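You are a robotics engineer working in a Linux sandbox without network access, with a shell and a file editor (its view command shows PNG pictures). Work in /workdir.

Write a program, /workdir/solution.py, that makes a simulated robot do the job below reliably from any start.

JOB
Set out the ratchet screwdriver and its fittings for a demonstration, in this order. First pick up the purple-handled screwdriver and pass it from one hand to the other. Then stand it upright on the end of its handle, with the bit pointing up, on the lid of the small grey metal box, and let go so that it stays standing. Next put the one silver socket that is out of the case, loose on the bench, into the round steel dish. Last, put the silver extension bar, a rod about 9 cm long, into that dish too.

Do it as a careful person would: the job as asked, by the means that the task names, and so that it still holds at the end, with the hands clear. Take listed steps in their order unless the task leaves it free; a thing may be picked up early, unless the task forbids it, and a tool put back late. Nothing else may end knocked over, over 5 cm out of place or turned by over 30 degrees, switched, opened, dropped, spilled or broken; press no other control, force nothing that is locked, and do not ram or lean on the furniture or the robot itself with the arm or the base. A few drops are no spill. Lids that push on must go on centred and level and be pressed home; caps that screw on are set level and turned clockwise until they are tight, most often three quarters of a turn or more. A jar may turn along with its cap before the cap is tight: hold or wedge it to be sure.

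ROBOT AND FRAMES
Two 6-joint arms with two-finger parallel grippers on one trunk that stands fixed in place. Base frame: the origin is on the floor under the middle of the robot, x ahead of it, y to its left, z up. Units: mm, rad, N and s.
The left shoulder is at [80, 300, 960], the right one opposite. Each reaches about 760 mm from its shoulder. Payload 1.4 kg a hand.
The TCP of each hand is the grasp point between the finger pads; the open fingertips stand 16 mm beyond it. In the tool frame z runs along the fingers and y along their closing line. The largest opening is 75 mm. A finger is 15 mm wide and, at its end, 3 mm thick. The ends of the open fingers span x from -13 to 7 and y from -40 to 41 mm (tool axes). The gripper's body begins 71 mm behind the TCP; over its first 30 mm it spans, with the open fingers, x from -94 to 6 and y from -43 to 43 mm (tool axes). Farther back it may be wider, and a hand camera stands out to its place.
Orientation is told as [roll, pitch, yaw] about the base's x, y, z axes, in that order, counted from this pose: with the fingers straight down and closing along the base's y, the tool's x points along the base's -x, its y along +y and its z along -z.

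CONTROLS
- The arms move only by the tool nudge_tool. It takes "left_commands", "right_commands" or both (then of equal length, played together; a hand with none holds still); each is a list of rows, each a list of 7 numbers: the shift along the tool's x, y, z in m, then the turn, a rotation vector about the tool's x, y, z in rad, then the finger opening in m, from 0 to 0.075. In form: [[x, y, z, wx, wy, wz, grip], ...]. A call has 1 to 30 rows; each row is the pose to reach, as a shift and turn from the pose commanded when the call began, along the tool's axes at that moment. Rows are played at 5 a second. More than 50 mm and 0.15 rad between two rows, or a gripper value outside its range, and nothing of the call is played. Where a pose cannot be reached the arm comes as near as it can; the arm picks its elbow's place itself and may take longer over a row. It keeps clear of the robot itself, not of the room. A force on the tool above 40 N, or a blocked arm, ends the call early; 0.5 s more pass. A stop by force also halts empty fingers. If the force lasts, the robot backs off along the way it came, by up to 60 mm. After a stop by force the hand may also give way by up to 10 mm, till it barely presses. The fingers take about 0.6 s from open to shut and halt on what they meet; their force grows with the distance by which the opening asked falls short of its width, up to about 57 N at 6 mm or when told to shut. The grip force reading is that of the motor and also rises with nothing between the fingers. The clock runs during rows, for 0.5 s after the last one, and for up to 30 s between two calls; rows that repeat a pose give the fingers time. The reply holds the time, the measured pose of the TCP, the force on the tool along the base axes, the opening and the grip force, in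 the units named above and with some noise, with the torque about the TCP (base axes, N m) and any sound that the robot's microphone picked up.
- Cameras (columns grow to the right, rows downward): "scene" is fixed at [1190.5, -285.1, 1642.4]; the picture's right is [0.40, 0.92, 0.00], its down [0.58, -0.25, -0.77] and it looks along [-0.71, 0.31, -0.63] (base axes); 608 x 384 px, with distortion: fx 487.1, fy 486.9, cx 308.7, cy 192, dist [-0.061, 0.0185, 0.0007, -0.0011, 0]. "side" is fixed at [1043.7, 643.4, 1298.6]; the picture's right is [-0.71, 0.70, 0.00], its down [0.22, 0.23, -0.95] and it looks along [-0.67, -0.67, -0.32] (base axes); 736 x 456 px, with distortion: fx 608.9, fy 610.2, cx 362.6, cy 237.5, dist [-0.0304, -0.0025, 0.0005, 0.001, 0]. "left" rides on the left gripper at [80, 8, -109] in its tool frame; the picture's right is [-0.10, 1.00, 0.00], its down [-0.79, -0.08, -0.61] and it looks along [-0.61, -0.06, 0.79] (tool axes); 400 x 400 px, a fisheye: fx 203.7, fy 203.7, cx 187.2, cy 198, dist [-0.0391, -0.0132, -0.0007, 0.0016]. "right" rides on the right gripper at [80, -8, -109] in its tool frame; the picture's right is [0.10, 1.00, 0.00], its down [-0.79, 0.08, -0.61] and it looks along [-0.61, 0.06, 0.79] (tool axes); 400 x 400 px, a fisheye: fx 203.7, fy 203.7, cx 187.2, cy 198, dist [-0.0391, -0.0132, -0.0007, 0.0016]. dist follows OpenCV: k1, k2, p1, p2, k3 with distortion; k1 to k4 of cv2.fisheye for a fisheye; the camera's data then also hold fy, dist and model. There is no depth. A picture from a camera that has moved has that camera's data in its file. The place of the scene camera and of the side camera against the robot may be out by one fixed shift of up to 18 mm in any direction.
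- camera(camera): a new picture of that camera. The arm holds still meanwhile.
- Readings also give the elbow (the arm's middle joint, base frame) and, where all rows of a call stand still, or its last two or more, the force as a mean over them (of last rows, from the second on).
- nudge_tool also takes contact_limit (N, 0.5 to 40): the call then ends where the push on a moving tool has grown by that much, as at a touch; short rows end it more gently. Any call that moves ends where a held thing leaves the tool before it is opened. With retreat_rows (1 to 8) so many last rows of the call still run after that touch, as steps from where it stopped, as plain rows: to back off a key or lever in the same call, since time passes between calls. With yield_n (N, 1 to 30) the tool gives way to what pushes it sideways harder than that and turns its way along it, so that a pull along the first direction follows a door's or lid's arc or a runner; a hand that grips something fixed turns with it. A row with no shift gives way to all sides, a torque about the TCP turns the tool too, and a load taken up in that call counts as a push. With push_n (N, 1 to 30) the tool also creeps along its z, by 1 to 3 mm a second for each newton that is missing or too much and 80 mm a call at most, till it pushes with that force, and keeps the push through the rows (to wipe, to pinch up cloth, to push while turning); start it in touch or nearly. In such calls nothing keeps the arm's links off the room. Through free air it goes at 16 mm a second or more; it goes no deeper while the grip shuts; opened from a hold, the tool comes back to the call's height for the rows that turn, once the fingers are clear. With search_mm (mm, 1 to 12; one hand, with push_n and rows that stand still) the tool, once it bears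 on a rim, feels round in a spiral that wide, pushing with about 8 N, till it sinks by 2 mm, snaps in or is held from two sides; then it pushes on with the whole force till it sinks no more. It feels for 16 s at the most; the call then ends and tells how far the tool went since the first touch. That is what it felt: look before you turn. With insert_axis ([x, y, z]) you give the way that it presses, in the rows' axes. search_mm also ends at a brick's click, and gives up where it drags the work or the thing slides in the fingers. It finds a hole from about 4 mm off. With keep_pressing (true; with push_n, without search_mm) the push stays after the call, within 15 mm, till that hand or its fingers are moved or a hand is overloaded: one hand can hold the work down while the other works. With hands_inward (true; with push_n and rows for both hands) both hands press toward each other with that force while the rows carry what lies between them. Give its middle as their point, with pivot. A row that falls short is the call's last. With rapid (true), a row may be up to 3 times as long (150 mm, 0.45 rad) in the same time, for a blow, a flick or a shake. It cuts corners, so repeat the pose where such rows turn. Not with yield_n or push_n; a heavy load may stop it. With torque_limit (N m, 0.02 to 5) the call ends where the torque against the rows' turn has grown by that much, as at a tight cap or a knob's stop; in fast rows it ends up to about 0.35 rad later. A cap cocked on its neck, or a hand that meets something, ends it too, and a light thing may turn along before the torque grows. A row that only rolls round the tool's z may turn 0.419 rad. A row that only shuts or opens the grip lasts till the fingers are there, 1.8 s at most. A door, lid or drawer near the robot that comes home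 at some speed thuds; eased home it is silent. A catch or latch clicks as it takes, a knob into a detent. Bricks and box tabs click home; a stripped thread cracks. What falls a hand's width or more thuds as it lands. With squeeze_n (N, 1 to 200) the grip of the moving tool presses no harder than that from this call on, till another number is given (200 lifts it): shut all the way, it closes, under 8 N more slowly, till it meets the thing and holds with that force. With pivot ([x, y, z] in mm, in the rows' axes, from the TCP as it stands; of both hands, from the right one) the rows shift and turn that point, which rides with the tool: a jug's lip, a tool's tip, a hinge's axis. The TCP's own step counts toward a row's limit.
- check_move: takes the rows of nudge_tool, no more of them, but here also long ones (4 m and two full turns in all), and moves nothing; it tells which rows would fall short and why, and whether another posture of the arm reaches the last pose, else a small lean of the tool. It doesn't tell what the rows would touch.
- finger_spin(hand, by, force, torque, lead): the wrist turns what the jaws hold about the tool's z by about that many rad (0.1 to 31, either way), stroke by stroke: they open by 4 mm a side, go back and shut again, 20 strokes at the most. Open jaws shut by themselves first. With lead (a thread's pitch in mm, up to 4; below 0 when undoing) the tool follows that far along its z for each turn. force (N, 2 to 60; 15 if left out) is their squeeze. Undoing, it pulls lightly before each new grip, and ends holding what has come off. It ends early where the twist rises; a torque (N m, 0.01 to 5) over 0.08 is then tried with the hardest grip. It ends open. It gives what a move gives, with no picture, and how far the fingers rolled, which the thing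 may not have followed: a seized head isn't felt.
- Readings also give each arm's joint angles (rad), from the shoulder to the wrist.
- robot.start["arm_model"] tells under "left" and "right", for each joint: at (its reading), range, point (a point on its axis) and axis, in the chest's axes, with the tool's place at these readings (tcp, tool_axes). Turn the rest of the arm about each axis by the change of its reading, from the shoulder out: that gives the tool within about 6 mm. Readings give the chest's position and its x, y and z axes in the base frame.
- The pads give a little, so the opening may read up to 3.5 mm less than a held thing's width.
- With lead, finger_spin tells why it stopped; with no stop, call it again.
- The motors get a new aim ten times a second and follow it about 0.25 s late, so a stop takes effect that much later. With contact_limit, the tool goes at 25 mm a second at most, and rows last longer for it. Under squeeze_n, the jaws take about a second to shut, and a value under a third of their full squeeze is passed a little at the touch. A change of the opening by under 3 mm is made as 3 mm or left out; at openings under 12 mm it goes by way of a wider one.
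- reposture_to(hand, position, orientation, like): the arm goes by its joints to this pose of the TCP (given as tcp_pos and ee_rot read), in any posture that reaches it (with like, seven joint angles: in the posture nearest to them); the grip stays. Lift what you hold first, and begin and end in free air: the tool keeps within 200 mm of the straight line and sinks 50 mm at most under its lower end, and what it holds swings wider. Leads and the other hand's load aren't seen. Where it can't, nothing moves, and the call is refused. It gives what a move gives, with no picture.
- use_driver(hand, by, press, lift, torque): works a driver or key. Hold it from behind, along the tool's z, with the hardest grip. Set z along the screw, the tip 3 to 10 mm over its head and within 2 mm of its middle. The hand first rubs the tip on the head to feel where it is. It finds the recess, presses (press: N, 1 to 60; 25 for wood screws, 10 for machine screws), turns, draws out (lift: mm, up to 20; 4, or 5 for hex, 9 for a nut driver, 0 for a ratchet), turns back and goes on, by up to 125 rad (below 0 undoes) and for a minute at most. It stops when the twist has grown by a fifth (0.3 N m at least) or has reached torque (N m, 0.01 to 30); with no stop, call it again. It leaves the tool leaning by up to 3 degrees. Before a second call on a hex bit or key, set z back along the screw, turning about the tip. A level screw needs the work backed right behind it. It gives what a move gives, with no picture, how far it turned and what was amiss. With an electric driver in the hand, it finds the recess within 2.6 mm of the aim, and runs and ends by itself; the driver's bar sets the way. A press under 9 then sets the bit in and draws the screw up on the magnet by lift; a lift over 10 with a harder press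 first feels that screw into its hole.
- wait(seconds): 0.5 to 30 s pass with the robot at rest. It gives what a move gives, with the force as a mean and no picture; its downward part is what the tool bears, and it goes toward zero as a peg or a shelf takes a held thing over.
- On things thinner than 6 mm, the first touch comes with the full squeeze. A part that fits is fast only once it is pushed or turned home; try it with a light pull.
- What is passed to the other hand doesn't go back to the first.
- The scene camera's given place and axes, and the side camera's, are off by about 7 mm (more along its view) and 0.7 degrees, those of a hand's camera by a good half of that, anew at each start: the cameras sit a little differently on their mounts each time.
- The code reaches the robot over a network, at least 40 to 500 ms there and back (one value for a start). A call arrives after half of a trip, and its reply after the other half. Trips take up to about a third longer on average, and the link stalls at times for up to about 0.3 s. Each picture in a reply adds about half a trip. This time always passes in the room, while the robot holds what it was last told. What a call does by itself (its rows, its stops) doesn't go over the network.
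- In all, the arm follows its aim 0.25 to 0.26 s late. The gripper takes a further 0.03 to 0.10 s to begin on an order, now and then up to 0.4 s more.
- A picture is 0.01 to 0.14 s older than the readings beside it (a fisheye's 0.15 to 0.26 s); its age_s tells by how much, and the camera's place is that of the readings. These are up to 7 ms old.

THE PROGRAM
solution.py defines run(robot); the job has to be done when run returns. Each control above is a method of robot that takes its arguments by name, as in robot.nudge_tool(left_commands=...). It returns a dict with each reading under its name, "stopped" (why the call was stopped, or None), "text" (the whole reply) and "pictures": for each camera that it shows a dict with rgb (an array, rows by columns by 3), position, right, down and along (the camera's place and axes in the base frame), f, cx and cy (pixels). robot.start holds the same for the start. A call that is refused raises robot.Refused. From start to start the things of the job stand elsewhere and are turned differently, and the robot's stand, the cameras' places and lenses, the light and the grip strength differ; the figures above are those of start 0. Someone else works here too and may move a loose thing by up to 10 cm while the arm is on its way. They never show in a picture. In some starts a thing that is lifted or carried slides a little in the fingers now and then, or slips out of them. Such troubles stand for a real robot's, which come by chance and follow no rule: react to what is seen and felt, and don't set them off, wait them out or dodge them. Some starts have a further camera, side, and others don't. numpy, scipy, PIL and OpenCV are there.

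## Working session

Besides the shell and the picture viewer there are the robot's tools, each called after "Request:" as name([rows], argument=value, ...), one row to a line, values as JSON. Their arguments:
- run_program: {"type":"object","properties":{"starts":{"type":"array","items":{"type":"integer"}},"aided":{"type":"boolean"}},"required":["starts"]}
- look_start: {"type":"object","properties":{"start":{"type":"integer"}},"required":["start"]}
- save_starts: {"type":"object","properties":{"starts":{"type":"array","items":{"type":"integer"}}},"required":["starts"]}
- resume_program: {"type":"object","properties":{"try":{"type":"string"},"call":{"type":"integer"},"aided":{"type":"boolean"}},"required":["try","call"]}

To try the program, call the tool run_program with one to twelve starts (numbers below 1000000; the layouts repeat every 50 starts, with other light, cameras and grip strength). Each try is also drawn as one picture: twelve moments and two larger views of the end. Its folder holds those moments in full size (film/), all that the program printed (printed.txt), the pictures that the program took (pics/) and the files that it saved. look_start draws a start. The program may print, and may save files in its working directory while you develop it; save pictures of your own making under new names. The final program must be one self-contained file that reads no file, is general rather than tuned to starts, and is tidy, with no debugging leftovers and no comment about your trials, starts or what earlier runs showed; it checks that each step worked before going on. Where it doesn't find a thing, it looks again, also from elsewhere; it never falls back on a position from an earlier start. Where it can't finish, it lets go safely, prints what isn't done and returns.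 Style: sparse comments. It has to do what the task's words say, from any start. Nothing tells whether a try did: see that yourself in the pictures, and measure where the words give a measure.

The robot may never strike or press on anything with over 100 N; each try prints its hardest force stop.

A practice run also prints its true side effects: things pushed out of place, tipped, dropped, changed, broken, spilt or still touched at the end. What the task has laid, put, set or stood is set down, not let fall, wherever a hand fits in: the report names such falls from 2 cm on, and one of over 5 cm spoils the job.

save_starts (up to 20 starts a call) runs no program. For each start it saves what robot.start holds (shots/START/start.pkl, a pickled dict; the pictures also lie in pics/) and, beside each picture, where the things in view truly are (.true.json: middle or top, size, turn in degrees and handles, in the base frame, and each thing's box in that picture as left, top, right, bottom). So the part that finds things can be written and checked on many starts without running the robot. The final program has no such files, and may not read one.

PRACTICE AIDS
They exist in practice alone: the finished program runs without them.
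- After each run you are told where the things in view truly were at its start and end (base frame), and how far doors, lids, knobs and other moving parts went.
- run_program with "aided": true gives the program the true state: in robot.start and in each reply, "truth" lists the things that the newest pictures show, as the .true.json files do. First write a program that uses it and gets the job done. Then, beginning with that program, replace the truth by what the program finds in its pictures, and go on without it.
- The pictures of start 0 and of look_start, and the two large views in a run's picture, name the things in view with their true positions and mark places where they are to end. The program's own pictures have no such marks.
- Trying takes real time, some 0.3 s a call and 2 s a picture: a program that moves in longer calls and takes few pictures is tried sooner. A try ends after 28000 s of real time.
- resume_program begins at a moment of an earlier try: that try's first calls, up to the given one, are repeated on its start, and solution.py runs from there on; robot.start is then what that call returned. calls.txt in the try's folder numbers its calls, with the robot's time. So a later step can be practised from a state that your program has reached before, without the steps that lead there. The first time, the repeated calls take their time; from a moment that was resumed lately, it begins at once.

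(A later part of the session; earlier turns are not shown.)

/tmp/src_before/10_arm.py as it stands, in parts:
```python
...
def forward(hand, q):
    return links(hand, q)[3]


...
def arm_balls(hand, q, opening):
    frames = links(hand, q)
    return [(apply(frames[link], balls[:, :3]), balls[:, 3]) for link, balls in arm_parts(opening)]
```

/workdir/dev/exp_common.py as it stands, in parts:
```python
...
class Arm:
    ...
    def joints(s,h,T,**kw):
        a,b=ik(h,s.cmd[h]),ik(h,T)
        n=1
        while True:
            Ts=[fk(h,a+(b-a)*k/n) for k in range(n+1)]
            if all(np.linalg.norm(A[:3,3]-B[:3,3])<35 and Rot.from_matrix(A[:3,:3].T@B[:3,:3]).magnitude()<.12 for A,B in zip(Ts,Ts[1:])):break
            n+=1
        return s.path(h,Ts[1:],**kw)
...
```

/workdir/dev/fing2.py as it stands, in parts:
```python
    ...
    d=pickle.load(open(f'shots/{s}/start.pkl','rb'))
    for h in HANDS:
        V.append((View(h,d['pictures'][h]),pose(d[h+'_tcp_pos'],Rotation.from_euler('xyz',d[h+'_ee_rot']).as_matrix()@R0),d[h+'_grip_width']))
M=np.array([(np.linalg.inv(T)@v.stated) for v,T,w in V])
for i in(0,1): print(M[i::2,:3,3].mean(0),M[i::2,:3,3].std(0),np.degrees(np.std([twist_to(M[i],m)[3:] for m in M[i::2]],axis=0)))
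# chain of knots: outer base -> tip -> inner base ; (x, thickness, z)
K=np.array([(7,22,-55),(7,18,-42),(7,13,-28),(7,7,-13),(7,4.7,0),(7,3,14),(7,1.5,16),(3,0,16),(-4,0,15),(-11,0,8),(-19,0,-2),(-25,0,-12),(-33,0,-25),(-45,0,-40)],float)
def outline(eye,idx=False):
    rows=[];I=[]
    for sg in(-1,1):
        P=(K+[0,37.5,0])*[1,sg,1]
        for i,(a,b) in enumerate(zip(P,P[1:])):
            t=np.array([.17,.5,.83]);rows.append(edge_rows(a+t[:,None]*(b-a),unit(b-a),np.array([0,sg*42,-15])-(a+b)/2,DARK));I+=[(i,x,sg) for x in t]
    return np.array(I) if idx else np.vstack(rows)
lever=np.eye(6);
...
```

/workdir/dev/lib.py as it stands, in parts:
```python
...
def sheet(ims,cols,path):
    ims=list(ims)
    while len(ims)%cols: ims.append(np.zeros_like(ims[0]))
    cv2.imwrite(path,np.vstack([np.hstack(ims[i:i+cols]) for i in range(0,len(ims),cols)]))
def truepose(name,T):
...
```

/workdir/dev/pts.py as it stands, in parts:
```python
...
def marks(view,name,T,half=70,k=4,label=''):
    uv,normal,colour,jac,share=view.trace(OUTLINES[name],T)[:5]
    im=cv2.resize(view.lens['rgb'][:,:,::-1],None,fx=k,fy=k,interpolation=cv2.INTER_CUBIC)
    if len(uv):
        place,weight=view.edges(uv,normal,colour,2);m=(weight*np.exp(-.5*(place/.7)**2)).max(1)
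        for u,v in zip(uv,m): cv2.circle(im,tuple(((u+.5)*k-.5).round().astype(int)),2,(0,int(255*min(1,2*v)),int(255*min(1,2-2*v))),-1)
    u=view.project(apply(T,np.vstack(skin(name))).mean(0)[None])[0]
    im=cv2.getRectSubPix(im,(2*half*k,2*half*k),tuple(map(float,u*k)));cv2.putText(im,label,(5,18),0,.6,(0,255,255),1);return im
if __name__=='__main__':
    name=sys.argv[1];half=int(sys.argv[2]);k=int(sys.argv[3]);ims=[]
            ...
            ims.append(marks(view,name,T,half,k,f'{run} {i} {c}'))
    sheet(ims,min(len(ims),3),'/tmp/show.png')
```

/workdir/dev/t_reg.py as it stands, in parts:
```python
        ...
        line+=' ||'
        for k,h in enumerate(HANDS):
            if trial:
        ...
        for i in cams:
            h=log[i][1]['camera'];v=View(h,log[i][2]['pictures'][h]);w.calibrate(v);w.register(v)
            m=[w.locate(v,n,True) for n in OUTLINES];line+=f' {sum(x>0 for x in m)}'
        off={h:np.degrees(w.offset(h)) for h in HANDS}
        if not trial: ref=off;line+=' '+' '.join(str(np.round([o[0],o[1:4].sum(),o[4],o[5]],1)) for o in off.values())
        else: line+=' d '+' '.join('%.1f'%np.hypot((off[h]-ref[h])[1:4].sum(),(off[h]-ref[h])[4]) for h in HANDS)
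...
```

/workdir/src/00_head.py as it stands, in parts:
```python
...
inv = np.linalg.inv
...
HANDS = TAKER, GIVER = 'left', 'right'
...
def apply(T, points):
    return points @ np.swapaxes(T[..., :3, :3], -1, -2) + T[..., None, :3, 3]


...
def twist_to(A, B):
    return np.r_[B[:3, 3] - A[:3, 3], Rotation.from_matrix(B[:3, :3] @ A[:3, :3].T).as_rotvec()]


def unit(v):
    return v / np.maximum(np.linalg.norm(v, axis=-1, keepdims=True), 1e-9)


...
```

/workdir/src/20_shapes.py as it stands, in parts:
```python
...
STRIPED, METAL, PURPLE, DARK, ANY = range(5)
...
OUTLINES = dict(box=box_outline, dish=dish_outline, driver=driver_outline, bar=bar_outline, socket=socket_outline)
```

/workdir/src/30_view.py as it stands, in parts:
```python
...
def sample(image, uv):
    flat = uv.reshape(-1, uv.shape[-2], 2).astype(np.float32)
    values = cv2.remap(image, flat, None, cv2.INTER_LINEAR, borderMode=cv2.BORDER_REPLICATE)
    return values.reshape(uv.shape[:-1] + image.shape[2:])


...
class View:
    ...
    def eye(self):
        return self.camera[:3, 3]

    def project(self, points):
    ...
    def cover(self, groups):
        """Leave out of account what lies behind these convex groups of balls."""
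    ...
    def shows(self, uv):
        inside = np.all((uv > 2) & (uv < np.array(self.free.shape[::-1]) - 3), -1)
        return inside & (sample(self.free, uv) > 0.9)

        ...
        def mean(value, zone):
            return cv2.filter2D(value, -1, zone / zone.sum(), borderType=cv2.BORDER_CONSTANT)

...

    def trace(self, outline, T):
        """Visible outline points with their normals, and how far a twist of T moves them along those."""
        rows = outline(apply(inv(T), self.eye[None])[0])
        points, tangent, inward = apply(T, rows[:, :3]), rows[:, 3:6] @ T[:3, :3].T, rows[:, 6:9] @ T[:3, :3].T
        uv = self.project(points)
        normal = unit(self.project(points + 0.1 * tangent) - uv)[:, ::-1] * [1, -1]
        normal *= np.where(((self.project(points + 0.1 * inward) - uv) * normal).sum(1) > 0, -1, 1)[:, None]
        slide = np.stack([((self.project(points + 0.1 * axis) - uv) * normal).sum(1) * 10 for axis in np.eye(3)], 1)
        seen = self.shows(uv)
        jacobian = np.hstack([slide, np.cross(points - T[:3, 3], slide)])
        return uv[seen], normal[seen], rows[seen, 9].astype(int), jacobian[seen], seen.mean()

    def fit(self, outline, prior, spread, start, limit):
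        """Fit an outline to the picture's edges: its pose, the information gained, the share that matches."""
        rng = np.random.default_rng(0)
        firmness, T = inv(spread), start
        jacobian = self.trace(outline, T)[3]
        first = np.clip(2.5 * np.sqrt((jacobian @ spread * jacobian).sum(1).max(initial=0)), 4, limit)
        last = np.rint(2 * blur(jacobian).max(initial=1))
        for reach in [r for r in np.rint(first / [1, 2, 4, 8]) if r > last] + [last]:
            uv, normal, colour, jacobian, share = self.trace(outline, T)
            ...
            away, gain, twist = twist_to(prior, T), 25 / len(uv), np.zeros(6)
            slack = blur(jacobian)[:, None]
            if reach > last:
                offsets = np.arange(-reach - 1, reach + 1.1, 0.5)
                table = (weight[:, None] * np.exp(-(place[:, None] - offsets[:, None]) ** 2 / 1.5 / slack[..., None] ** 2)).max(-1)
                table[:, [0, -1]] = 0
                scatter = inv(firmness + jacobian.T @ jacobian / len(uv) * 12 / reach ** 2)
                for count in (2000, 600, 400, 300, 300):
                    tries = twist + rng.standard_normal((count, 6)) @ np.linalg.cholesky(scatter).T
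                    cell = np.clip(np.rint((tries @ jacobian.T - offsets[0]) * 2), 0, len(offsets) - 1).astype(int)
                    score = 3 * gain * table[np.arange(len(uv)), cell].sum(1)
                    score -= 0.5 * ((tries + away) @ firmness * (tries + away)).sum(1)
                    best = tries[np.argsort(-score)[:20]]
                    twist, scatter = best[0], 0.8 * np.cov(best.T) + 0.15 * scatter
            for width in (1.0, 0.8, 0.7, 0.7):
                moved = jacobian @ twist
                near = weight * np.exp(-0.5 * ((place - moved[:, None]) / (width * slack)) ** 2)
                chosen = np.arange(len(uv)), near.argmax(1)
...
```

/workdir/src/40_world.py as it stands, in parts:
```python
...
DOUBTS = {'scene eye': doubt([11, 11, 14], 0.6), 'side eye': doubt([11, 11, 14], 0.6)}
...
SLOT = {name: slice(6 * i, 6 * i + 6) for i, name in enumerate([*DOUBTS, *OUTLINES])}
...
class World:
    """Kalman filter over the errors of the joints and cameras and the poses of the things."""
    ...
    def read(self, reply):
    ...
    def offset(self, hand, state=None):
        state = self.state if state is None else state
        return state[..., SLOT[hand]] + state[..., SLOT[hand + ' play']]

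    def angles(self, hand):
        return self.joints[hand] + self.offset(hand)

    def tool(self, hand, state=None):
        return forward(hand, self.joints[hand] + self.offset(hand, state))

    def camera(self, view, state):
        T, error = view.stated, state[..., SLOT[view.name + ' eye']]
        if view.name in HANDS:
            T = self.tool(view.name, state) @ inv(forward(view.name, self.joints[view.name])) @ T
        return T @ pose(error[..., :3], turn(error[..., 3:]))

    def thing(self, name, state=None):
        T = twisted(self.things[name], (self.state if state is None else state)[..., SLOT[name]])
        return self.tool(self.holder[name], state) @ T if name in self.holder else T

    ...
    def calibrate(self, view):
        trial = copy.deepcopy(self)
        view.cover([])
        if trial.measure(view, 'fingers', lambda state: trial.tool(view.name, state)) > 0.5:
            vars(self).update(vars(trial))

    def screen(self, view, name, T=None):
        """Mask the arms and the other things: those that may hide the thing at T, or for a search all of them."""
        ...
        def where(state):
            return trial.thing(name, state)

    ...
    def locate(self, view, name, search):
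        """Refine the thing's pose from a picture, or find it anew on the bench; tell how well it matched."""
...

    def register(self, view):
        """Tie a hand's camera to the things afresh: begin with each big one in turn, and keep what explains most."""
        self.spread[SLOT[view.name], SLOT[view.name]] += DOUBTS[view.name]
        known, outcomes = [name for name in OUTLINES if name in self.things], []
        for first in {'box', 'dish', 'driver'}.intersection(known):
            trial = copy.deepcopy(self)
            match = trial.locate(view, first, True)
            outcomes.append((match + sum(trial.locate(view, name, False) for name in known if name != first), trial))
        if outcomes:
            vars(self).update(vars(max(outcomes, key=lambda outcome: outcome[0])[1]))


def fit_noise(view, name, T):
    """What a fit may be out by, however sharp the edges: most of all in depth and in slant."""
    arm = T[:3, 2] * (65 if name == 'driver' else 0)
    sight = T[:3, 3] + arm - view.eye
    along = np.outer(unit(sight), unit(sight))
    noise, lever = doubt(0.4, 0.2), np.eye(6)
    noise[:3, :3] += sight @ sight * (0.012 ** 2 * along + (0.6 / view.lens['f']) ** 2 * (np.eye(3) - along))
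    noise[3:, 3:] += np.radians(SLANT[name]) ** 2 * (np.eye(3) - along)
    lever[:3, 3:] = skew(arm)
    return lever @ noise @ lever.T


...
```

```bash
cd /workdir; python3 - <<'EOF'
p='/workdir/src/40_world.py';s=open(p).read()
a=s.index("    def register(");b=s.index("def fit_noise(")
s=s[:a]+'''    def register(self, view):
        """Guess an arm's errors afresh: those that bring the things' colours inside their outlines in its picture."""
        hand, slot, rng = view.name, SLOT[view.name], np.random.default_rng(0)
        self.state[slot] = self.spread[slot] = self.spread[:, slot] = 0
        self.spread[slot, slot] = DOUBTS[hand]
        view.camera = self.camera(view, self.state)
        view.cover(arm_balls(hand, self.angles(hand), self.opening[hand]))
        scatter = 2 * DOUBTS[hand]
        for count, width in ((5000, 4), (1500, 3), (800, 2), (800, 2)):
            states = np.tile(self.state, (count, 1))
            states[:, slot] += rng.multivariate_normal(np.zeros(6), scatter, count)
            moves = view.camera @ inv(self.camera(view, states))
            score = sum(view.contrast(name, self.thing(name), moves, width) for name in self.things)
            score -= 0.006 * (states[:, slot] ** 2 / np.diag(DOUBTS[hand])).sum(1)
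            best = states[np.argsort(-score)[:25], slot]
            self.state[slot], scatter = best[0], np.cov(best.T) + 0.1 * scatter


'''+s[b:]
open(p,'w').write(s)
p='/workdir/src/30_view.py';s=open(p).read()
a=s.index("    def trace(");b=s.index("    def fit(")
s=s[:a]+'''    def silhouette(self, outline, T):
        """The outline's points, their outward normals in the picture, and the colours expected inside."""
        rows = outline(apply(inv(T), self.eye[None])[0])
        points, tangent, inward = apply(T, rows[:, :3]), rows[:, 3:6] @ T[:3, :3].T, rows[:, 6:9] @ T[:3, :3].T
        uv = self.project(points)
        normal = unit(self.project(points + 0.1 * tangent) - uv)[:, ::-1] * [1, -1]
        normal *= np.where(((self.project(points + 0.1 * inward) - uv) * normal).sum(1) > 0, -1, 1)[:, None]
        return points, normal, rows[:, 9].astype(int)

    def contrast(self, name, T, moves, width):
        """How much more of a thing's colour lies inside its outline than outside, after each of these moves."""
        points, normal, colour = self.silhouette(OUTLINES[name], T)
        uv, normal = self.project(apply(moves, points[colour != ANY])), normal[colour != ANY]
        hue = cv2.GaussianBlur(self.colours[..., PURPLE if name == 'driver' else METAL] * self.free, (0, 0), width / 2)
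        inner, outer = uv - 0.7 * width * normal, uv + 1.3 * width * normal
        return ((sample(hue, inner) - sample(hue, outer)) * self.shows(outer)).sum(1) / max(len(normal), 1)

    def trace(self, outline, T):
        """Visible outline points with their normals, and how far a twist of T moves them along those."""
        points, normal, colour = self.silhouette(outline, T)
        uv = self.project(points)
        slide = np.stack([((self.project(points + 0.1 * axis) - uv) * normal).sum(1) * 10 for axis in np.eye(3)], 1)
        seen = self.shows(uv)
        jacobian = np.hstack([slide, np.cross(points - T[:3, 3], slide)])
        return uv[seen], normal[seen], colour[seen], jacobian[seen], seen.mean()

'''+s[b:]
s=s.replace("""                    tries = twist + rng.standard_normal((count, 6)) @ np.linalg.cholesky(scatter).T
""","""                    tries = twist + rng.multivariate_normal(np.zeros(6), scatter, count) * rng.uniform(0.2, 1.4, (count, 1))
""")
open(p,'w').write(s)
EOF
sed -i 's/w.calibrate(v);w.register(v)/w.calibrate(v);t0=time.time();w.register(v);tt=time.time()-t0/; s/print(. ..join(line.split()),flush=True)/print(" ".join(line.split()),"%.1fs"%tt,flush=True)/' dev/t_reg.py
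(OMP_NUM_THREADS=1 python3 dev/t_reg.py 0 1 013_start7 013_start3 013_start5 013_start6 013_start8 > /tmp/a.txt & OMP_NUM_THREADS=1 python3 dev/t_reg.py 1 1 013_start9 012_start2 012_start15 011_start25 011_start1 >/tmp/b.txt; wait; cat /tmp/a.txt /tmp/b.txt)
```

```text
013_start7 || 4 4 [-1.1 2.8 -1.4 -4.3] [ 1.7 5.4 2.5 -2.6] e12 || 4 4 d 0.1 0.2 e12 || 4 4 d 0.0 0.2 e12 0.6s
013_start3 || 5 5 [ 1.2 0.5 2.5 -1.1] [-1.2 0.6 -0.3 -2.5] e7 || 5 5 d 0.0 0.5 e6 || 5 5 d 0.0 0.1 e7 0.5s
013_start5 || 5 5 [ 0.4 -0.5 0.1 -1.8] [-1.6 -3.7 -1.2 0.5] e5 || 5 5 d 0.0 0.1 e4 || 5 5 d 0.0 0.1 e4 0.6s
013_start6 || 5 4 [ 0.9 3. -0.2 0.2] [-0.9 3. -1.2 -1.5] e23 || 5 4 d 0.1 0.2 e23 || 5 4 d 0.0 0.2 e23 0.7s
013_start8 || 4 5 [ 1.4 -1.8 1.5 -0.5] [-1.7 2. -1. -0.1] e9 || 4 5 d 0.0 0.1 e9 || 4 5 d 0.0 0.1 e9 0.5s
013_start9 || 5 5 [-0.5 1.3 0.3 0. ] [-2.1 -1.4 -0.4 -3.5] e8 || 5 5 d 0.0 0.0 e8 || 5 5 d 0.0 0.0 e8 0.6s
012_start2 || 4 5 [ 0.4 -1.4 -1.2 -0.9] [-1.1 -0.7 1.3 0.8] e8 || 4 5 d 0.0 0.0 e8 || 4 5 d 0.0 0.0 e9 0.5s
012_start15 || 5 5 [ 1. 0.7 1.7 -1.4] [-0. 0.4 1.3 -0.8] e14 || 5 5 d 0.0 0.1 e14 || 5 5 d 0.0 0.2 e13 0.5s
011_start25 || 5 5 [ 2. -2.5 0. 3.2] [0.7 4.7 0.6 0.2] e5 || 5 5 d 0.0 0.2 e5 || 5 5 d 0.0 0.0 e5 0.6s
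011_start1 || 5 5 [ 2. -1.1 -0.1 -2.7] [-2. 1.1 -0.7 -2.4] e13 || 5 5 d 0.0 0.0 e13 || 5 5 d 0.0 0.0 e13 0.6s
```

```bash
cd /workdir; python3 - <<'EOF'
p='/workdir/src/40_world.py';s=open(p).read()
a=s.index("    def register(");b=s.index("def fit_noise(")
s=s[:a]+'''    def register(self, view):
        """Guess afresh how a hand is turned: so that the things' colours fall inside their outlines in its picture."""
        hand, slot, rng = view.name, SLOT[view.name], np.random.default_rng(0)
        self.state[slot] = self.spread[slot] = self.spread[:, slot] = 0
        view.camera = self.camera(view, self.state)
        view.cover(arm_balls(hand, self.angles(hand), self.opening[hand]))
        prior = DOUBTS[hand]
        best, scatter = np.zeros((1, 6)), 2 * prior
        for count, width in ((5000, 4), (1500, 3), (800, 2), (800, 2)):
            states = np.tile(self.state, (count, 1))
            states[:, slot] = rng.multivariate_normal(best[0], scatter, count)
            moves = view.camera @ inv(self.camera(view, states))
            score = sum(view.contrast(name, self.thing(name), moves, width) for name in self.things)
            score -= 0.006 * (states[:, slot] ** 2 / np.diag(prior)).sum(1)
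            best = states[np.argsort(-score)[:25], slot]
            scatter = np.cov(best.T) + 0.1 * scatter
        nudged = forward(hand, self.angles(hand) + 1e-4 * np.eye(6))
        axes = np.array([twist_to(self.tool(hand), T)[3:] for T in nudged]).T / 1e-4
        gain = prior @ axes.T @ inv(axes @ prior @ axes.T + np.radians(1) ** 2 * np.eye(3)) @ axes
        self.state[slot], self.spread[slot, slot] = gain @ best[0], prior - gain @ prior


'''+s[b:]
open(p,'w').write(s)
p='/workdir/dev/t_reg.py';s=open(p).read()
a=s.index("        for k,h in enumerate(HANDS):");b=s.index("        if not trial: ref")
s=s[:a]+'''        D={}
        for h in HANDS:
            d=rng.normal(size=6)*np.radians([.7,1,1,2.2,1.6,2.6])
            while trial and not 6<np.degrees(np.hypot(d[1:4].sum(),d[4]))<9: d=rng.normal(size=6)*np.radians([.7,1,1,2.2,1.6,2.6])
            D[h]=np.radians(ref[h])-d if trial else np.zeros(6)
        Q=dict(w.joints)
        for h in HANDS: w.joints[h]=Q[h]+D[h]
        for i in cams:
            h=log[i][1]['camera'];v=View(h,log[i][2]['pictures'][h]);v.stated=forward(h,w.joints[h])@inv(forward(h,Q[h]))@v.stated
            w.calibrate(v);t0=time.time();w.register(v);tt=time.time()-t0
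            m=[w.locate(v,n,True) for n in OUTLINES];line+=f' {sum(x>0 for x in m)}'
        off={h:np.degrees(w.offset(h)+D[h]) for h in HANDS}
'''+s[b:]
open(p,'w').write(s)
EOF
(OMP_NUM_THREADS=1 python3 dev/t_reg.py 0 1 013_start7 013_start3 013_start5 013_start6 013_start8 > /tmp/a.txt & OMP_NUM_THREADS=1 python3 dev/t_reg.py 1 1 013_start9 012_start2 012_start15 011_start25 011_start1 >/tmp/b.txt; wait; cat /tmp/a.txt /tmp/b.txt)
(OMP_NUM_THREADS=1 python3 dev/t_reg.py 0 0 013_start7 013_start3 013_start5 013_start6 013_start8 > /tmp/a.txt & OMP_NUM_THREADS=1 python3 dev/t_reg.py 1 0 013_start9 012_start2 012_start15 011_start25 011_start1 >/tmp/b.txt; wait; cat /tmp/a.txt /tmp/b.txt)
```

```text
013_start7 || 4 4 [-0.3 2.8 -0.6 -3.3] [ 0.6 5.5 1.4 -3.7] e13 || 4 4 d 0.6 1.1 e12 || 4 4 d 1.1 1.1 e18 0.6s
013_start3 || 5 5 [ 0.3 0.1 2. -2. ] [-0.2 0.2 0.4 -1.4] e5 || 5 5 d 0.8 0.6 e3 || 5 5 d 0.9 0.6 e3 0.5s
013_start5 || 5 5 [ 0.3 -0.6 0. -1.9] [-0.5 -3.9 -0.5 1.4] e9 || 5 5 d 0.9 0.7 e9 || 5 5 d 0.7 1.0 e4 0.5s
013_start6 || 5 4 [ 0.3 2.6 -0.2 -0.4] [-0.2 2.7 -1. -0.9] e12 || 5 4 d 0.6 0.8 e18 || 5 4 d 0.4 0.3 e10 0.6s
013_start8 || 4 5 [ 0.5 -2.3 1.1 -1.5] [-0.3 1.3 -0.4 1. ] e9 || 4 5 d 0.7 1.2 e7 || 4 5 d 0.2 0.8 e8 0.6s
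013_start9 || 5 5 [-0.1 1.1 0.6 0.2] [-0.3 -1.9 0.5 -1.9] e5 || 5 5 d 0.5 0.4 e6 || 5 5 d 0.7 0.8 e3 0.7s
012_start2 || 5 4 [ 0.2 -1.6 -1. -0.9] [-0.3 -0.9 1.4 1.4] e415 || 5 4 d 0.5 1.1 e419 || 4 5 d 0.8 0.6 e3 0.6s
012_start15 || 5 5 [ 0.1 0.3 1.5 -2.1] [-0.1 0.4 1.1 -0.8] e6 || 5 5 d 0.3 0.3 e7 || 5 5 d 0.8 1.1 e6 0.5s
011_start25 || 5 5 [ 0.5 -2.8 -0.6 2. ] [0.4 4.3 0.6 0.2] e6 || 5 5 d 0.3 0.5 e6 || 5 5 d 0.3 0.2 e9 0.6s
011_start1 || 5 5 [ 0.8 -1.5 -0.5 -3.6] [-0.4 0.3 0.2 -0.7] e5 || 5 5 d 0.2 0.4 e6 || 5 5 d 0.6 0.8 e5 0.7s
013_start7 || 4 3 [-0.1 2.6 0.2 -1.8] [ 0.3 6. 1.8 -2.7] e999 || 2 2 d 5.6 5.5 e999 || 5 2 d 2.8 4.3 e93 0.6s
013_start3 || 3 5 [ 0.1 -0.6 1.1 -1.2] [ 0.1 0.4 0.1 -1.6] e6 || 4 5 d 2.4 1.4 e27 || 1 3 d 5.3 6.1 e999 0.1s
013_start5 || 4 5 [ 0.3 -0.3 0.1 -1.4] [-0.3 -3.9 -0.6 1.1] e12 || 3 3 d 4.9 11.5 e999 || 1 4 d 7.5 4.4 e74 0.1s
013_start6 || 4 4 [ 0.1 1.9 -0.2 -0.4] [ 0. 2.3 -1.1 -0.4] e8 || 1 1 d 4.9 10.4 e999 || 2 3 d 4.7 8.9 e999 0.2s
013_start8 || 4 5 [ 0.3 -2. 1.2 -0.8] [-0.3 1.9 -0.5 1.1] e9 || 4 5 d 1.6 1.1 e17 || 2 2 d 6.2 5.4 e999 0.2s
013_start9 || 4 5 [ 0.2 0.8 0.3 -0.2] [-0.2 -2.2 0.1 -2.3] e13 || 2 1 d 5.1 12.1 e999 || 1 5 d 6.4 1.1 e15 0.1s
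012_start2 || 4 4 [ 0.2 -1.1 -0.5 -0.3] [-0.4 -0.7 1.4 1.2] e414 || 2 3 d 6.1 9.1 e999 || 1 0 d 7.7 7.0 e999 0.1s
012_start15 || 5 5 [ 0.1 0.1 1.5 -1.8] [-0.1 0.2 1.3 -0.5] e6 || 3 5 d 4.4 5.1 e95 || 3 4 d 7.0 2.1 e999 0.3s
011_start25 || 3 5 [ 0.1 -2.7 0.5 1.5] [-0.1 4.3 0.8 0.6] e14 || 1 3 d 8.8 9.6 e999 || 3 5 d 1.3 1.1 e29 0.3s
011_start1 || 5 5 [ 0.5 -1.4 0.1 -2.5] [-0.4 0.7 0.8 0.5] e13 || 2 2 d 5.4 5.3 e999 || 3 5 d 4.1 2.1 e49 0.4s
```

```bash
cd /workdir; cat > /tmp/t.py <<'EOF'
exec(open('dev/pts.py').read().split("if __name__")[0])
log,worlds=pickle.load(open('runs/012_start2/log.pkl','rb'));truth={t['name']:t for t in log[0][2]['truth']}
w=World();w.read(log[0][2]);ims=[]
def rep(v):
    for n in OUTLINES:
        m=w.locate(v,n,True)
        if n in('socket','bar'):
            print(v.name,n,m,w.thing(n)[:3,3],w.merit)
            if n=='socket' and v.name in HANDS: w.screen(v,n,w.thing(n));ims.append(marks(v,n,w.thing(n),50,3,v.name));ims.append(marks(v,n,truepose(n,truth),50,3,'true'))
for c,p in log[0][2]['pictures'].items():
    v=View(c,p)
    if c in HANDS: w.calibrate(v)
    else: rep(v)
for l in log[1:5]: w.read(l[2])
for i in(5,6):
    h=log[i][1]['camera'];v=View(h,log[i][2]['pictures'][h]);w.calibrate(v);w.register(v);rep(v)
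sheet(ims,4,'/tmp/show.png')
EOF
OMP_NUM_THREADS=1 python3 /tmp/t.py
```

```text
scene bar 0.5899347884005794 [624.06 -25.38 905.79] {'box': np.float32(1.0301429), 'dish': np.float32(1.2022194), 'driver': np.float32(0.92587006), 'bar': np.float32(0.9093181)}
scene socket 0.5929849596667954 [515.3   99.51 912.46] {'box': np.float32(1.0301429), 'dish': np.float32(1.2022194), 'driver': np.float32(0.92587006), 'bar': np.float32(0.9093181), 'socket': np.float64(0.8600934743881226)}
side bar 0.7245426247093959 [619.94 -23.62 905.71] {'box': np.float32(1.0301429), 'dish': np.float32(1.2022194), 'driver': np.float32(0.92587006), 'bar': np.float32(0.9093181), 'socket': np.float64(0.8600934743881226)}
side socket 0.5728493664453362 [512.71 101.07 912.48] {'box': np.float32(1.0301429), 'dish': np.float32(1.2022194), 'driver': np.float32(0.92587006), 'bar': np.float32(0.9093181), 'socket': np.float64(0.8600934743881226)}
left bar 0.80507798800783 [624.7  -21.05 905.66] {'box': np.float32(1.0301429), 'dish': np.float32(1.2022194), 'driver': np.float32(0.92587006), 'bar': np.float32(0.9093181), 'socket': np.float64(0.8600934743881226)}
left socket 0.7036797634075221 [315.87 470.28 908.96] {'box': np.float32(1.0301429), 'dish': np.float32(1.2022194), 'driver': np.float32(0.92587006), 'bar': np.float32(0.9093181), 'socket': np.float64(0.8881296348571778)}
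right bar 0.8925644711110015 [625.19 -20.09 905.64] {'box': np.float32(1.0301429), 'dish': np.float32(1.2022194), 'driver': np.float32(0.92587006), 'bar': np.float32(0.9093181), 'socket': np.float64(0.8881296348571778)}
right socket 0.0 [316.39 470.89 908.96] {'box': np.float32(1.0301429), 'dish': np.float32(1.2022194), 'driver': np.float32(0.92587006), 'bar': np.float32(0.9093181), 'socket': np.float64(0.8881296348571778)}
```

View /tmp/show.png

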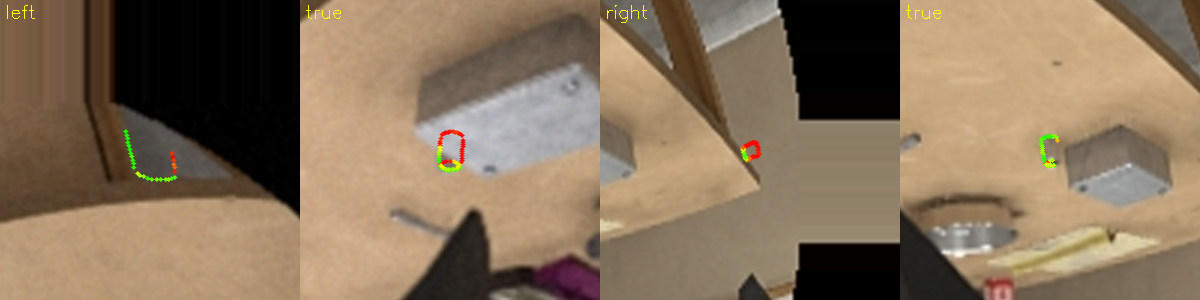

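```bash
cd /workdir; ls; wc -l src/*.py; cat src/00_head.py src/10_arm.py src/20_shapes.py
```

```text
dev
pics
runs
shots
solution.py
src
start0
   84 src/00_head.py
   71 src/10_arm.py
  128 src/20_shapes.py
  231 src/30_view.py
  213 src/40_world.py
  328 src/50_plan.py
  101 src/60_rig.py
  330 src/70_job.py
 1486 total
"""Pass the screwdriver between the hands, stand it on the box, and put the socket and the bar in the dish."""
import copy

import cv2
import numpy as np
from scipy.spatial.distance import cdist
from scipy.spatial.transform import Rotation

X, Y, Z = np.eye(3)
inv = np.linalg.inv
BENCH, LID, DISH_FLOOR, DISH_RIM = 900.0, 943.0, 913.0, 942.0
HANDS = TAKER, GIVER = 'left', 'right'
OTHER, SIDE = dict(left='right', right='left'), dict(left=1, right=-1)


class Trouble(Exception):
    pass


# ---------------------------------------------------------------- geometry

def turn(vector):
    vector = np.asarray(vector, float)
    return Rotation.from_rotvec(vector.reshape(-1, 3)).as_matrix().reshape(vector.shape + (3,))


def about(axis, angle):
    return turn(np.asarray(angle, float)[..., None] * axis)


def pose(place, axes=np.eye(3)):
    place = np.asarray(place, float)
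    T = np.zeros(np.broadcast_shapes(place.shape[:-1], axes.shape[:-2]) + (4, 4))
    T[..., :3, :3], T[..., :3, 3], T[..., 3, 3] = axes, place, 1
    return T


def apply(T, points):
    return points @ np.swapaxes(T[..., :3, :3], -1, -2) + T[..., None, :3, 3]


def shifted(T, step):
    return pose(T[..., :3, 3] + step, T[..., :3, :3])


def twisted(T, twist):
    return pose(T[..., :3, 3] + twist[..., :3], turn(twist[..., 3:]) @ T[..., :3, :3])


def twist_to(A, B):
    return np.r_[B[:3, 3] - A[:3, 3], Rotation.from_matrix(B[:3, :3] @ A[:3, :3].T).as_rotvec()]


def unit(v):
    return v / np.maximum(np.linalg.norm(v, axis=-1, keepdims=True), 1e-9)


def skew(v):
    return np.cross(np.eye(3), v)


def aligning(a, b):
    axis = np.cross(a, b)
    return turn(unit(axis) * np.arctan2(np.linalg.norm(axis), a @ b))


def squared(axis, toward):
    """Axes with z along axis and x as near to toward as can be."""
    y = unit(np.cross(axis, toward))
    return np.stack([np.cross(y, axis), y, axis], -1)


def grid(*ranges):
    return [g.ravel().astype(float) for g in np.meshgrid(*ranges, indexing='ij')]


def lying(x, y, z, yaw, slope=0.0):
    """Pose of a round thing whose own z runs along the bench."""
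    return pose(np.stack(np.broadcast_arrays(x, y, z), -1), about(Z, yaw) @ about(Y, np.pi / 2 - slope))


def doubt(shift, degrees):
    return np.diag(np.r_[shift * np.ones(3), np.radians(degrees) * np.ones(3)] ** 2)

# ---------------------------------------------------------------- arms

BASES = dict(left=np.array([60, 300, 960.0]), right=np.array([60, -300, 960.0]))
UPPER, FORE, WRIST, STRAIGHT = 264.0, 252.3, 73.8, 0.24
TCP = np.array([44, 0, 166.5])
LOWEST = np.array([-2.0, -1.2, STRAIGHT + 0.25, -1.48, -1.46, -1.98])
HIGHEST = np.array([2.0, 1.9, 2.6, 1.48, 1.46, 1.98])
WIDE = 75.0


def links(hand, q):
    """Frames of the upper arm, the forearm, the wrist and the tool."""
    yaw, shoulder, elbow, pitch, swing, roll = np.moveaxis(q, -1, 0)
    base = about(Z, yaw)
    upper = pose(BASES[hand] + 20 * base[..., 0], base @ about(Y, shoulder))
    fore = upper @ pose(UPPER * Z, about(Y, elbow - STRAIGHT))
    wrist = fore @ pose(FORE * Z, about(Y, pitch + STRAIGHT))
    return upper, fore, wrist, wrist @ pose(WRIST * Z, about(X, swing) @ about(Z, roll)) @ pose(TCP)


def forward(hand, q):
    return links(hand, q)[3]


def inverse(hand, T):
    """Joint angles for a tool pose; beyond reach the elbow comes out past straight."""
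    x, y, z = np.moveaxis(T[..., :3, 3] - T[..., :3, :3] @ TCP - BASES[hand], -1, 0)
    yaw = np.arctan2(y, x)
    M = about(Z, -yaw) @ T[..., :3, :3]
    dip = np.arctan2(M[..., 0, 2], M[..., 2, 2]) % (2 * np.pi)
    out, up = np.hypot(x, y) - 20 - WRIST * np.sin(dip), z - WRIST * np.cos(dip)
    cos = (out ** 2 + up ** 2 - UPPER ** 2 - FORE ** 2) / (2 * UPPER * FORE)
    bend = np.arccos(np.clip(cos, -1, 1)) - np.maximum(cos - 1, 0)
    shoulder = np.arctan2(out, up) - np.arctan2(FORE * np.sin(bend), UPPER + FORE * np.cos(bend))
    return np.stack([yaw, shoulder, bend + STRAIGHT, dip - shoulder - bend - STRAIGHT,
                     -np.arcsin(np.clip(M[..., 1, 2], -1, 1)), np.arctan2(M[..., 1, 0], M[..., 1, 1])], -1)


def bearing(hand, point):
    return np.arctan2(point[1] - BASES[hand][1], point[0] - BASES[hand][0])


def facing(place, yaw, pitch, roll=0.0):
    """Tool pose with the fingers raised by pitch from straight down, toward the bearing yaw."""
    return pose(place, about(Z, yaw) @ about(Y, np.pi - np.asarray(pitch)) @ about(Z, roll))


def finger_balls(side, opening):
    z = np.array([14.5, 10, 5, -1, -8, -16, -25, -35, -46, -58])
    r = np.interp(-z, [-15, 11, 26, 58], [1.5, 3.5, 6.5, 12])
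    back = np.interp(-z, [-16, -9, 24, 40, 58], [-7, -13, -35, -48, -92])
    return np.vstack([np.c_[7 - r + share * (back - 7 + 2 * r), side * (opening / 2 + r), z, r] for share in (0, 0.5, 1)])


def arm_parts(opening):
    """The arm as convex groups of balls (x, y, z, radius), each with the link that carries it."""
    parts = [(3, finger_balls(-1, opening)), (3, finger_balls(1, opening)),
             (3, [(x, y, -76, 14) for x in (-8, -44, -82) for y in (-30, 0, 30)]),
             (3, [(-44, 0, z, 31) for z in (-105, -135, -165)] + [(-80, 0, -100, 16)]),
             (3, [(x, 0, -120, 8) for x in (0, 25, 55)] + [(87, y, -116, 16) for y in (-8, 8)]),
             (2, [(0, 0, 0, 40), (0, 0, 37, 40), (-60, 0, WRIST, 46)]),
             (1, [(-55 * (1 - t), 0, FORE * t, 38) for t in np.linspace(0.2, 0.9, 6)]),
             (0, [(0, 0, UPPER * t, 38) for t in np.linspace(0.1, 0.85, 5)] + [(0, 0, UPPER, 48)])]
    return [(link, np.array(balls, float)) for link, balls in parts]


def arm_balls(hand, q, opening):
    frames = links(hand, q)
    return [(apply(frames[link], balls[:, :3]), balls[:, 3]) for link, balls in arm_parts(opening)]


# ---------------------------------------------------------------- shapes

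BOX = np.array([60, 40, (LID - BENCH) / 2])
# Round things as cylinders along their own z: from, to, radius.
SECTIONS = dict(driver=[(0, 8, 13), (8, 121.5, 17), (121.5, 220, 5)], socket=[(-12.5, 12.5, 9)],
                bar=[(-44.5, 0, 6), (0, 44.5, 4.6)], dish=[(0, DISH_RIM - BENCH, 76)])
HANDLE = [(9, 14.8), (15, 15.7), (25, 16.4), (38, 16.7), (55, 16.2), (70, 14.7), (85, 13.6), (95, 14.4), (103, 16.5)]
FINGER = np.array([(7.7, 22.9, -53.4), (7.4, 18.6, -40.4), (7.2, 12.9, -26.4), (6.9, 7, -11.4), (6.6, 4.9, 1.6),
                   (6.4, 2.7, 15), (6.3, 0.6, 16.5), (3.6, 0, 16.6), (-4.9, 0, 16.2), (-11.4, 0, 9.2),
                   (-19.7, 0, -0.9), (-26.1, 0, -11.1), (-34.2, 0, -24.2), (-44.7, 0, -39.4)])


def skin(name):
    """Points on a thing's surface, in convex groups."""
    if name == 'box':
        return [np.stack(grid((-1, 1), (-1, 1), (0, 2)), 1) * BOX]
    groups = []
    for low, high, radius in SECTIONS[name]:
        angle, height = grid(np.arange(8) * np.pi / 4, np.linspace(low, high, 2 + int((high - low) / 30)))
        groups.append(np.c_[radius * np.cos(angle), radius * np.sin(angle), height])
    return groups


def distance(name, T, points):
    x, y, z = np.moveaxis((points - T[:3, 3]) @ T[:3, :3], -1, 0)

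    def outside(*excess):
        return np.sqrt(sum(np.maximum(e, 0) ** 2 for e in excess)) + np.minimum(np.max(excess, 0), 0)

    if name == 'box':
        return outside(np.abs(x) - BOX[0], np.abs(y) - BOX[1], z - 2 * BOX[2])
    rho = np.hypot(x, y)
    if name == 'dish':
        floor, rim = DISH_FLOOR - BENCH, DISH_RIM - BENCH - 1
        up = np.clip(z, 0, rim)
        return np.minimum(np.hypot(rho - np.interp(up, [floor, rim], [66, 74]), z - up) - 2, outside(rho - 66, z - floor))
    return np.min([outside(rho - r, np.maximum(low - z, z - high)) for low, high, r in SECTIONS[name]], 0)


# An outline is rows of: point, tangent, direction into the thing, colour expected there.
STRIPED, METAL, PURPLE, DARK, ANY = range(5)


def edge_rows(points, tangent, inward, colour):
    return np.hstack(np.broadcast_arrays(points, tangent, inward) + (np.full((len(points), 1), colour),))


def flanks(eye, profile, colour, step):
    """Both sides of the silhouette of a turned part, given as (height, radius) pairs."""
    heights, radii = np.array(profile, float).T
    s = np.arange(heights[0], heights[-1] + 0.01, step)
    r = np.interp(s, heights, radii)
    slope = np.gradient(r, s)
    cos = (r + slope * (eye[2] - s)) / np.hypot(*eye[:2])
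    s, r, slope, cos = (v[np.abs(cos) < 0.9] for v in (s, r, slope, cos))
    rows = []
    for side in (-1, 1):
        angle = np.arctan2(eye[1], eye[0]) + side * np.arccos(cos)
        out = np.c_[np.cos(angle), np.sin(angle), 0 * s]
        rows.append(edge_rows(out * r[:, None] + s[:, None] * Z, out * slope[:, None] + Z, -out, colour))
    return np.vstack(rows)


def ring(eye, height, radius, colour, count, arc=np.pi, far=False, inward=None):
    angle = np.arctan2(eye[1], eye[0]) + np.pi * far + arc * np.linspace(-1, 1, count, endpoint=arc < np.pi)
    out = np.c_[np.cos(angle), np.sin(angle), 0 * angle]
    return edge_rows(out * radius + height * Z, np.cross(Z, out), -out if inward is None else inward, colour)


def rod_end(eye, height, radius, count):
    side = np.sign(height)
    return ring(eye, height, radius, METAL, count, 1.1, side * (eye[2] - height) > 0, -side * Z)


def driver_outline(eye):
    rows = np.vstack([
        flanks(eye, HANDLE, STRIPED, 3), flanks(eye, [(111, 17), (119, 17)], ANY, 4),
        flanks(eye, [(130, 3.7), (178, 3.7)], ANY, 4), flanks(eye, [(184, 5), (205, 5)], ANY, 3),
        ring(eye, 7.5, 14.5, PURPLE, 13, 1.0, inward=Z), ring(eye, 107.3, 16.8, PURPLE, 13, 1.0, inward=-Z)])
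    for height, radius in (*HANDLE, (107, 16.5), (121, 17)):
        way = (height - rows[:, 2:3]) / (eye[2] - rows[:, 2:3])
        crossing = np.linalg.norm(rows[:, :2] + way * (eye[:2] - rows[:, :2]), axis=1)
        rows = rows[(way[:, 0] < 0.01) | (way[:, 0] > 1) | (crossing > radius - 0.3)]
    return rows


def socket_outline(eye):
    rows = [flanks(eye, [(-10, 8.8), (10, 8.8)], METAL, 2), rod_end(eye, -11.8, 8.8, 11), rod_end(eye, 11.8, 8.8, 11)]
    if abs(unit(eye)[2]) > 0.35:
        rows.append(ring(eye, 12.5 * np.sign(eye[2]), 6.9, ANY, 14))
    return np.vstack(rows)


def bar_outline(eye):
    return np.vstack([flanks(eye, [(-40, 5.6), (-4, 5.6)], METAL, 3), flanks(eye, [(3, 4.2), (39, 4.0)], METAL, 3),
                      rod_end(eye, -42.6, 5.6, 8), rod_end(eye, 42.6, 4.0, 8)])


def dish_outline(eye):
    return np.vstack([ring(eye, 41.8, 74.3, METAL, 64), ring(eye, 14.5, 62.3, ANY, 14, 0.9, True)])


def box_outline(eye):
    middle, rows = BOX[2] * Z, []
    for along, u, v in ((0, 1, 2), (1, 0, 2), (2, 0, 1)):
        for su, sv in ((-1, -1), (-1, 1), (1, -1), (1, 1)):
            faces = sum(s * (eye - middle)[k] > BOX[k] for k, s in ((u, su), (v, sv)))
            if faces == 1 or (faces == 2 and along < 2):
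                out = su * np.eye(3)[u] + sv * np.eye(3)[v]
                run = np.arange(7 - BOX[along], BOX[along] - 6, 5)[:, None] * np.eye(3)[along]
                corner = middle + out * (BOX - (0.6 if along == 2 else 0))
                rows.append(edge_rows(corner + run, np.eye(3)[along], -out, METAL if faces == 1 else ANY))
    return np.vstack(rows)


def fingers_outline(eye):
    rows = []
    for side in (-1, 1):
        corners = (FINGER + WIDE / 2 * Y) * [1, side, 1]
        for a, b in zip(corners, corners[1:]):
            points = a + np.array([[1], [3], [5]]) / 6 * (b - a)
            rows.append(edge_rows(points, unit(b - a), [0, side * 42, -15] - (a + b) / 2, DARK))
    return np.vstack(rows)


OUTLINES = dict(box=box_outline, dish=dish_outline, driver=driver_outline, bar=bar_outline, socket=socket_outline)
```

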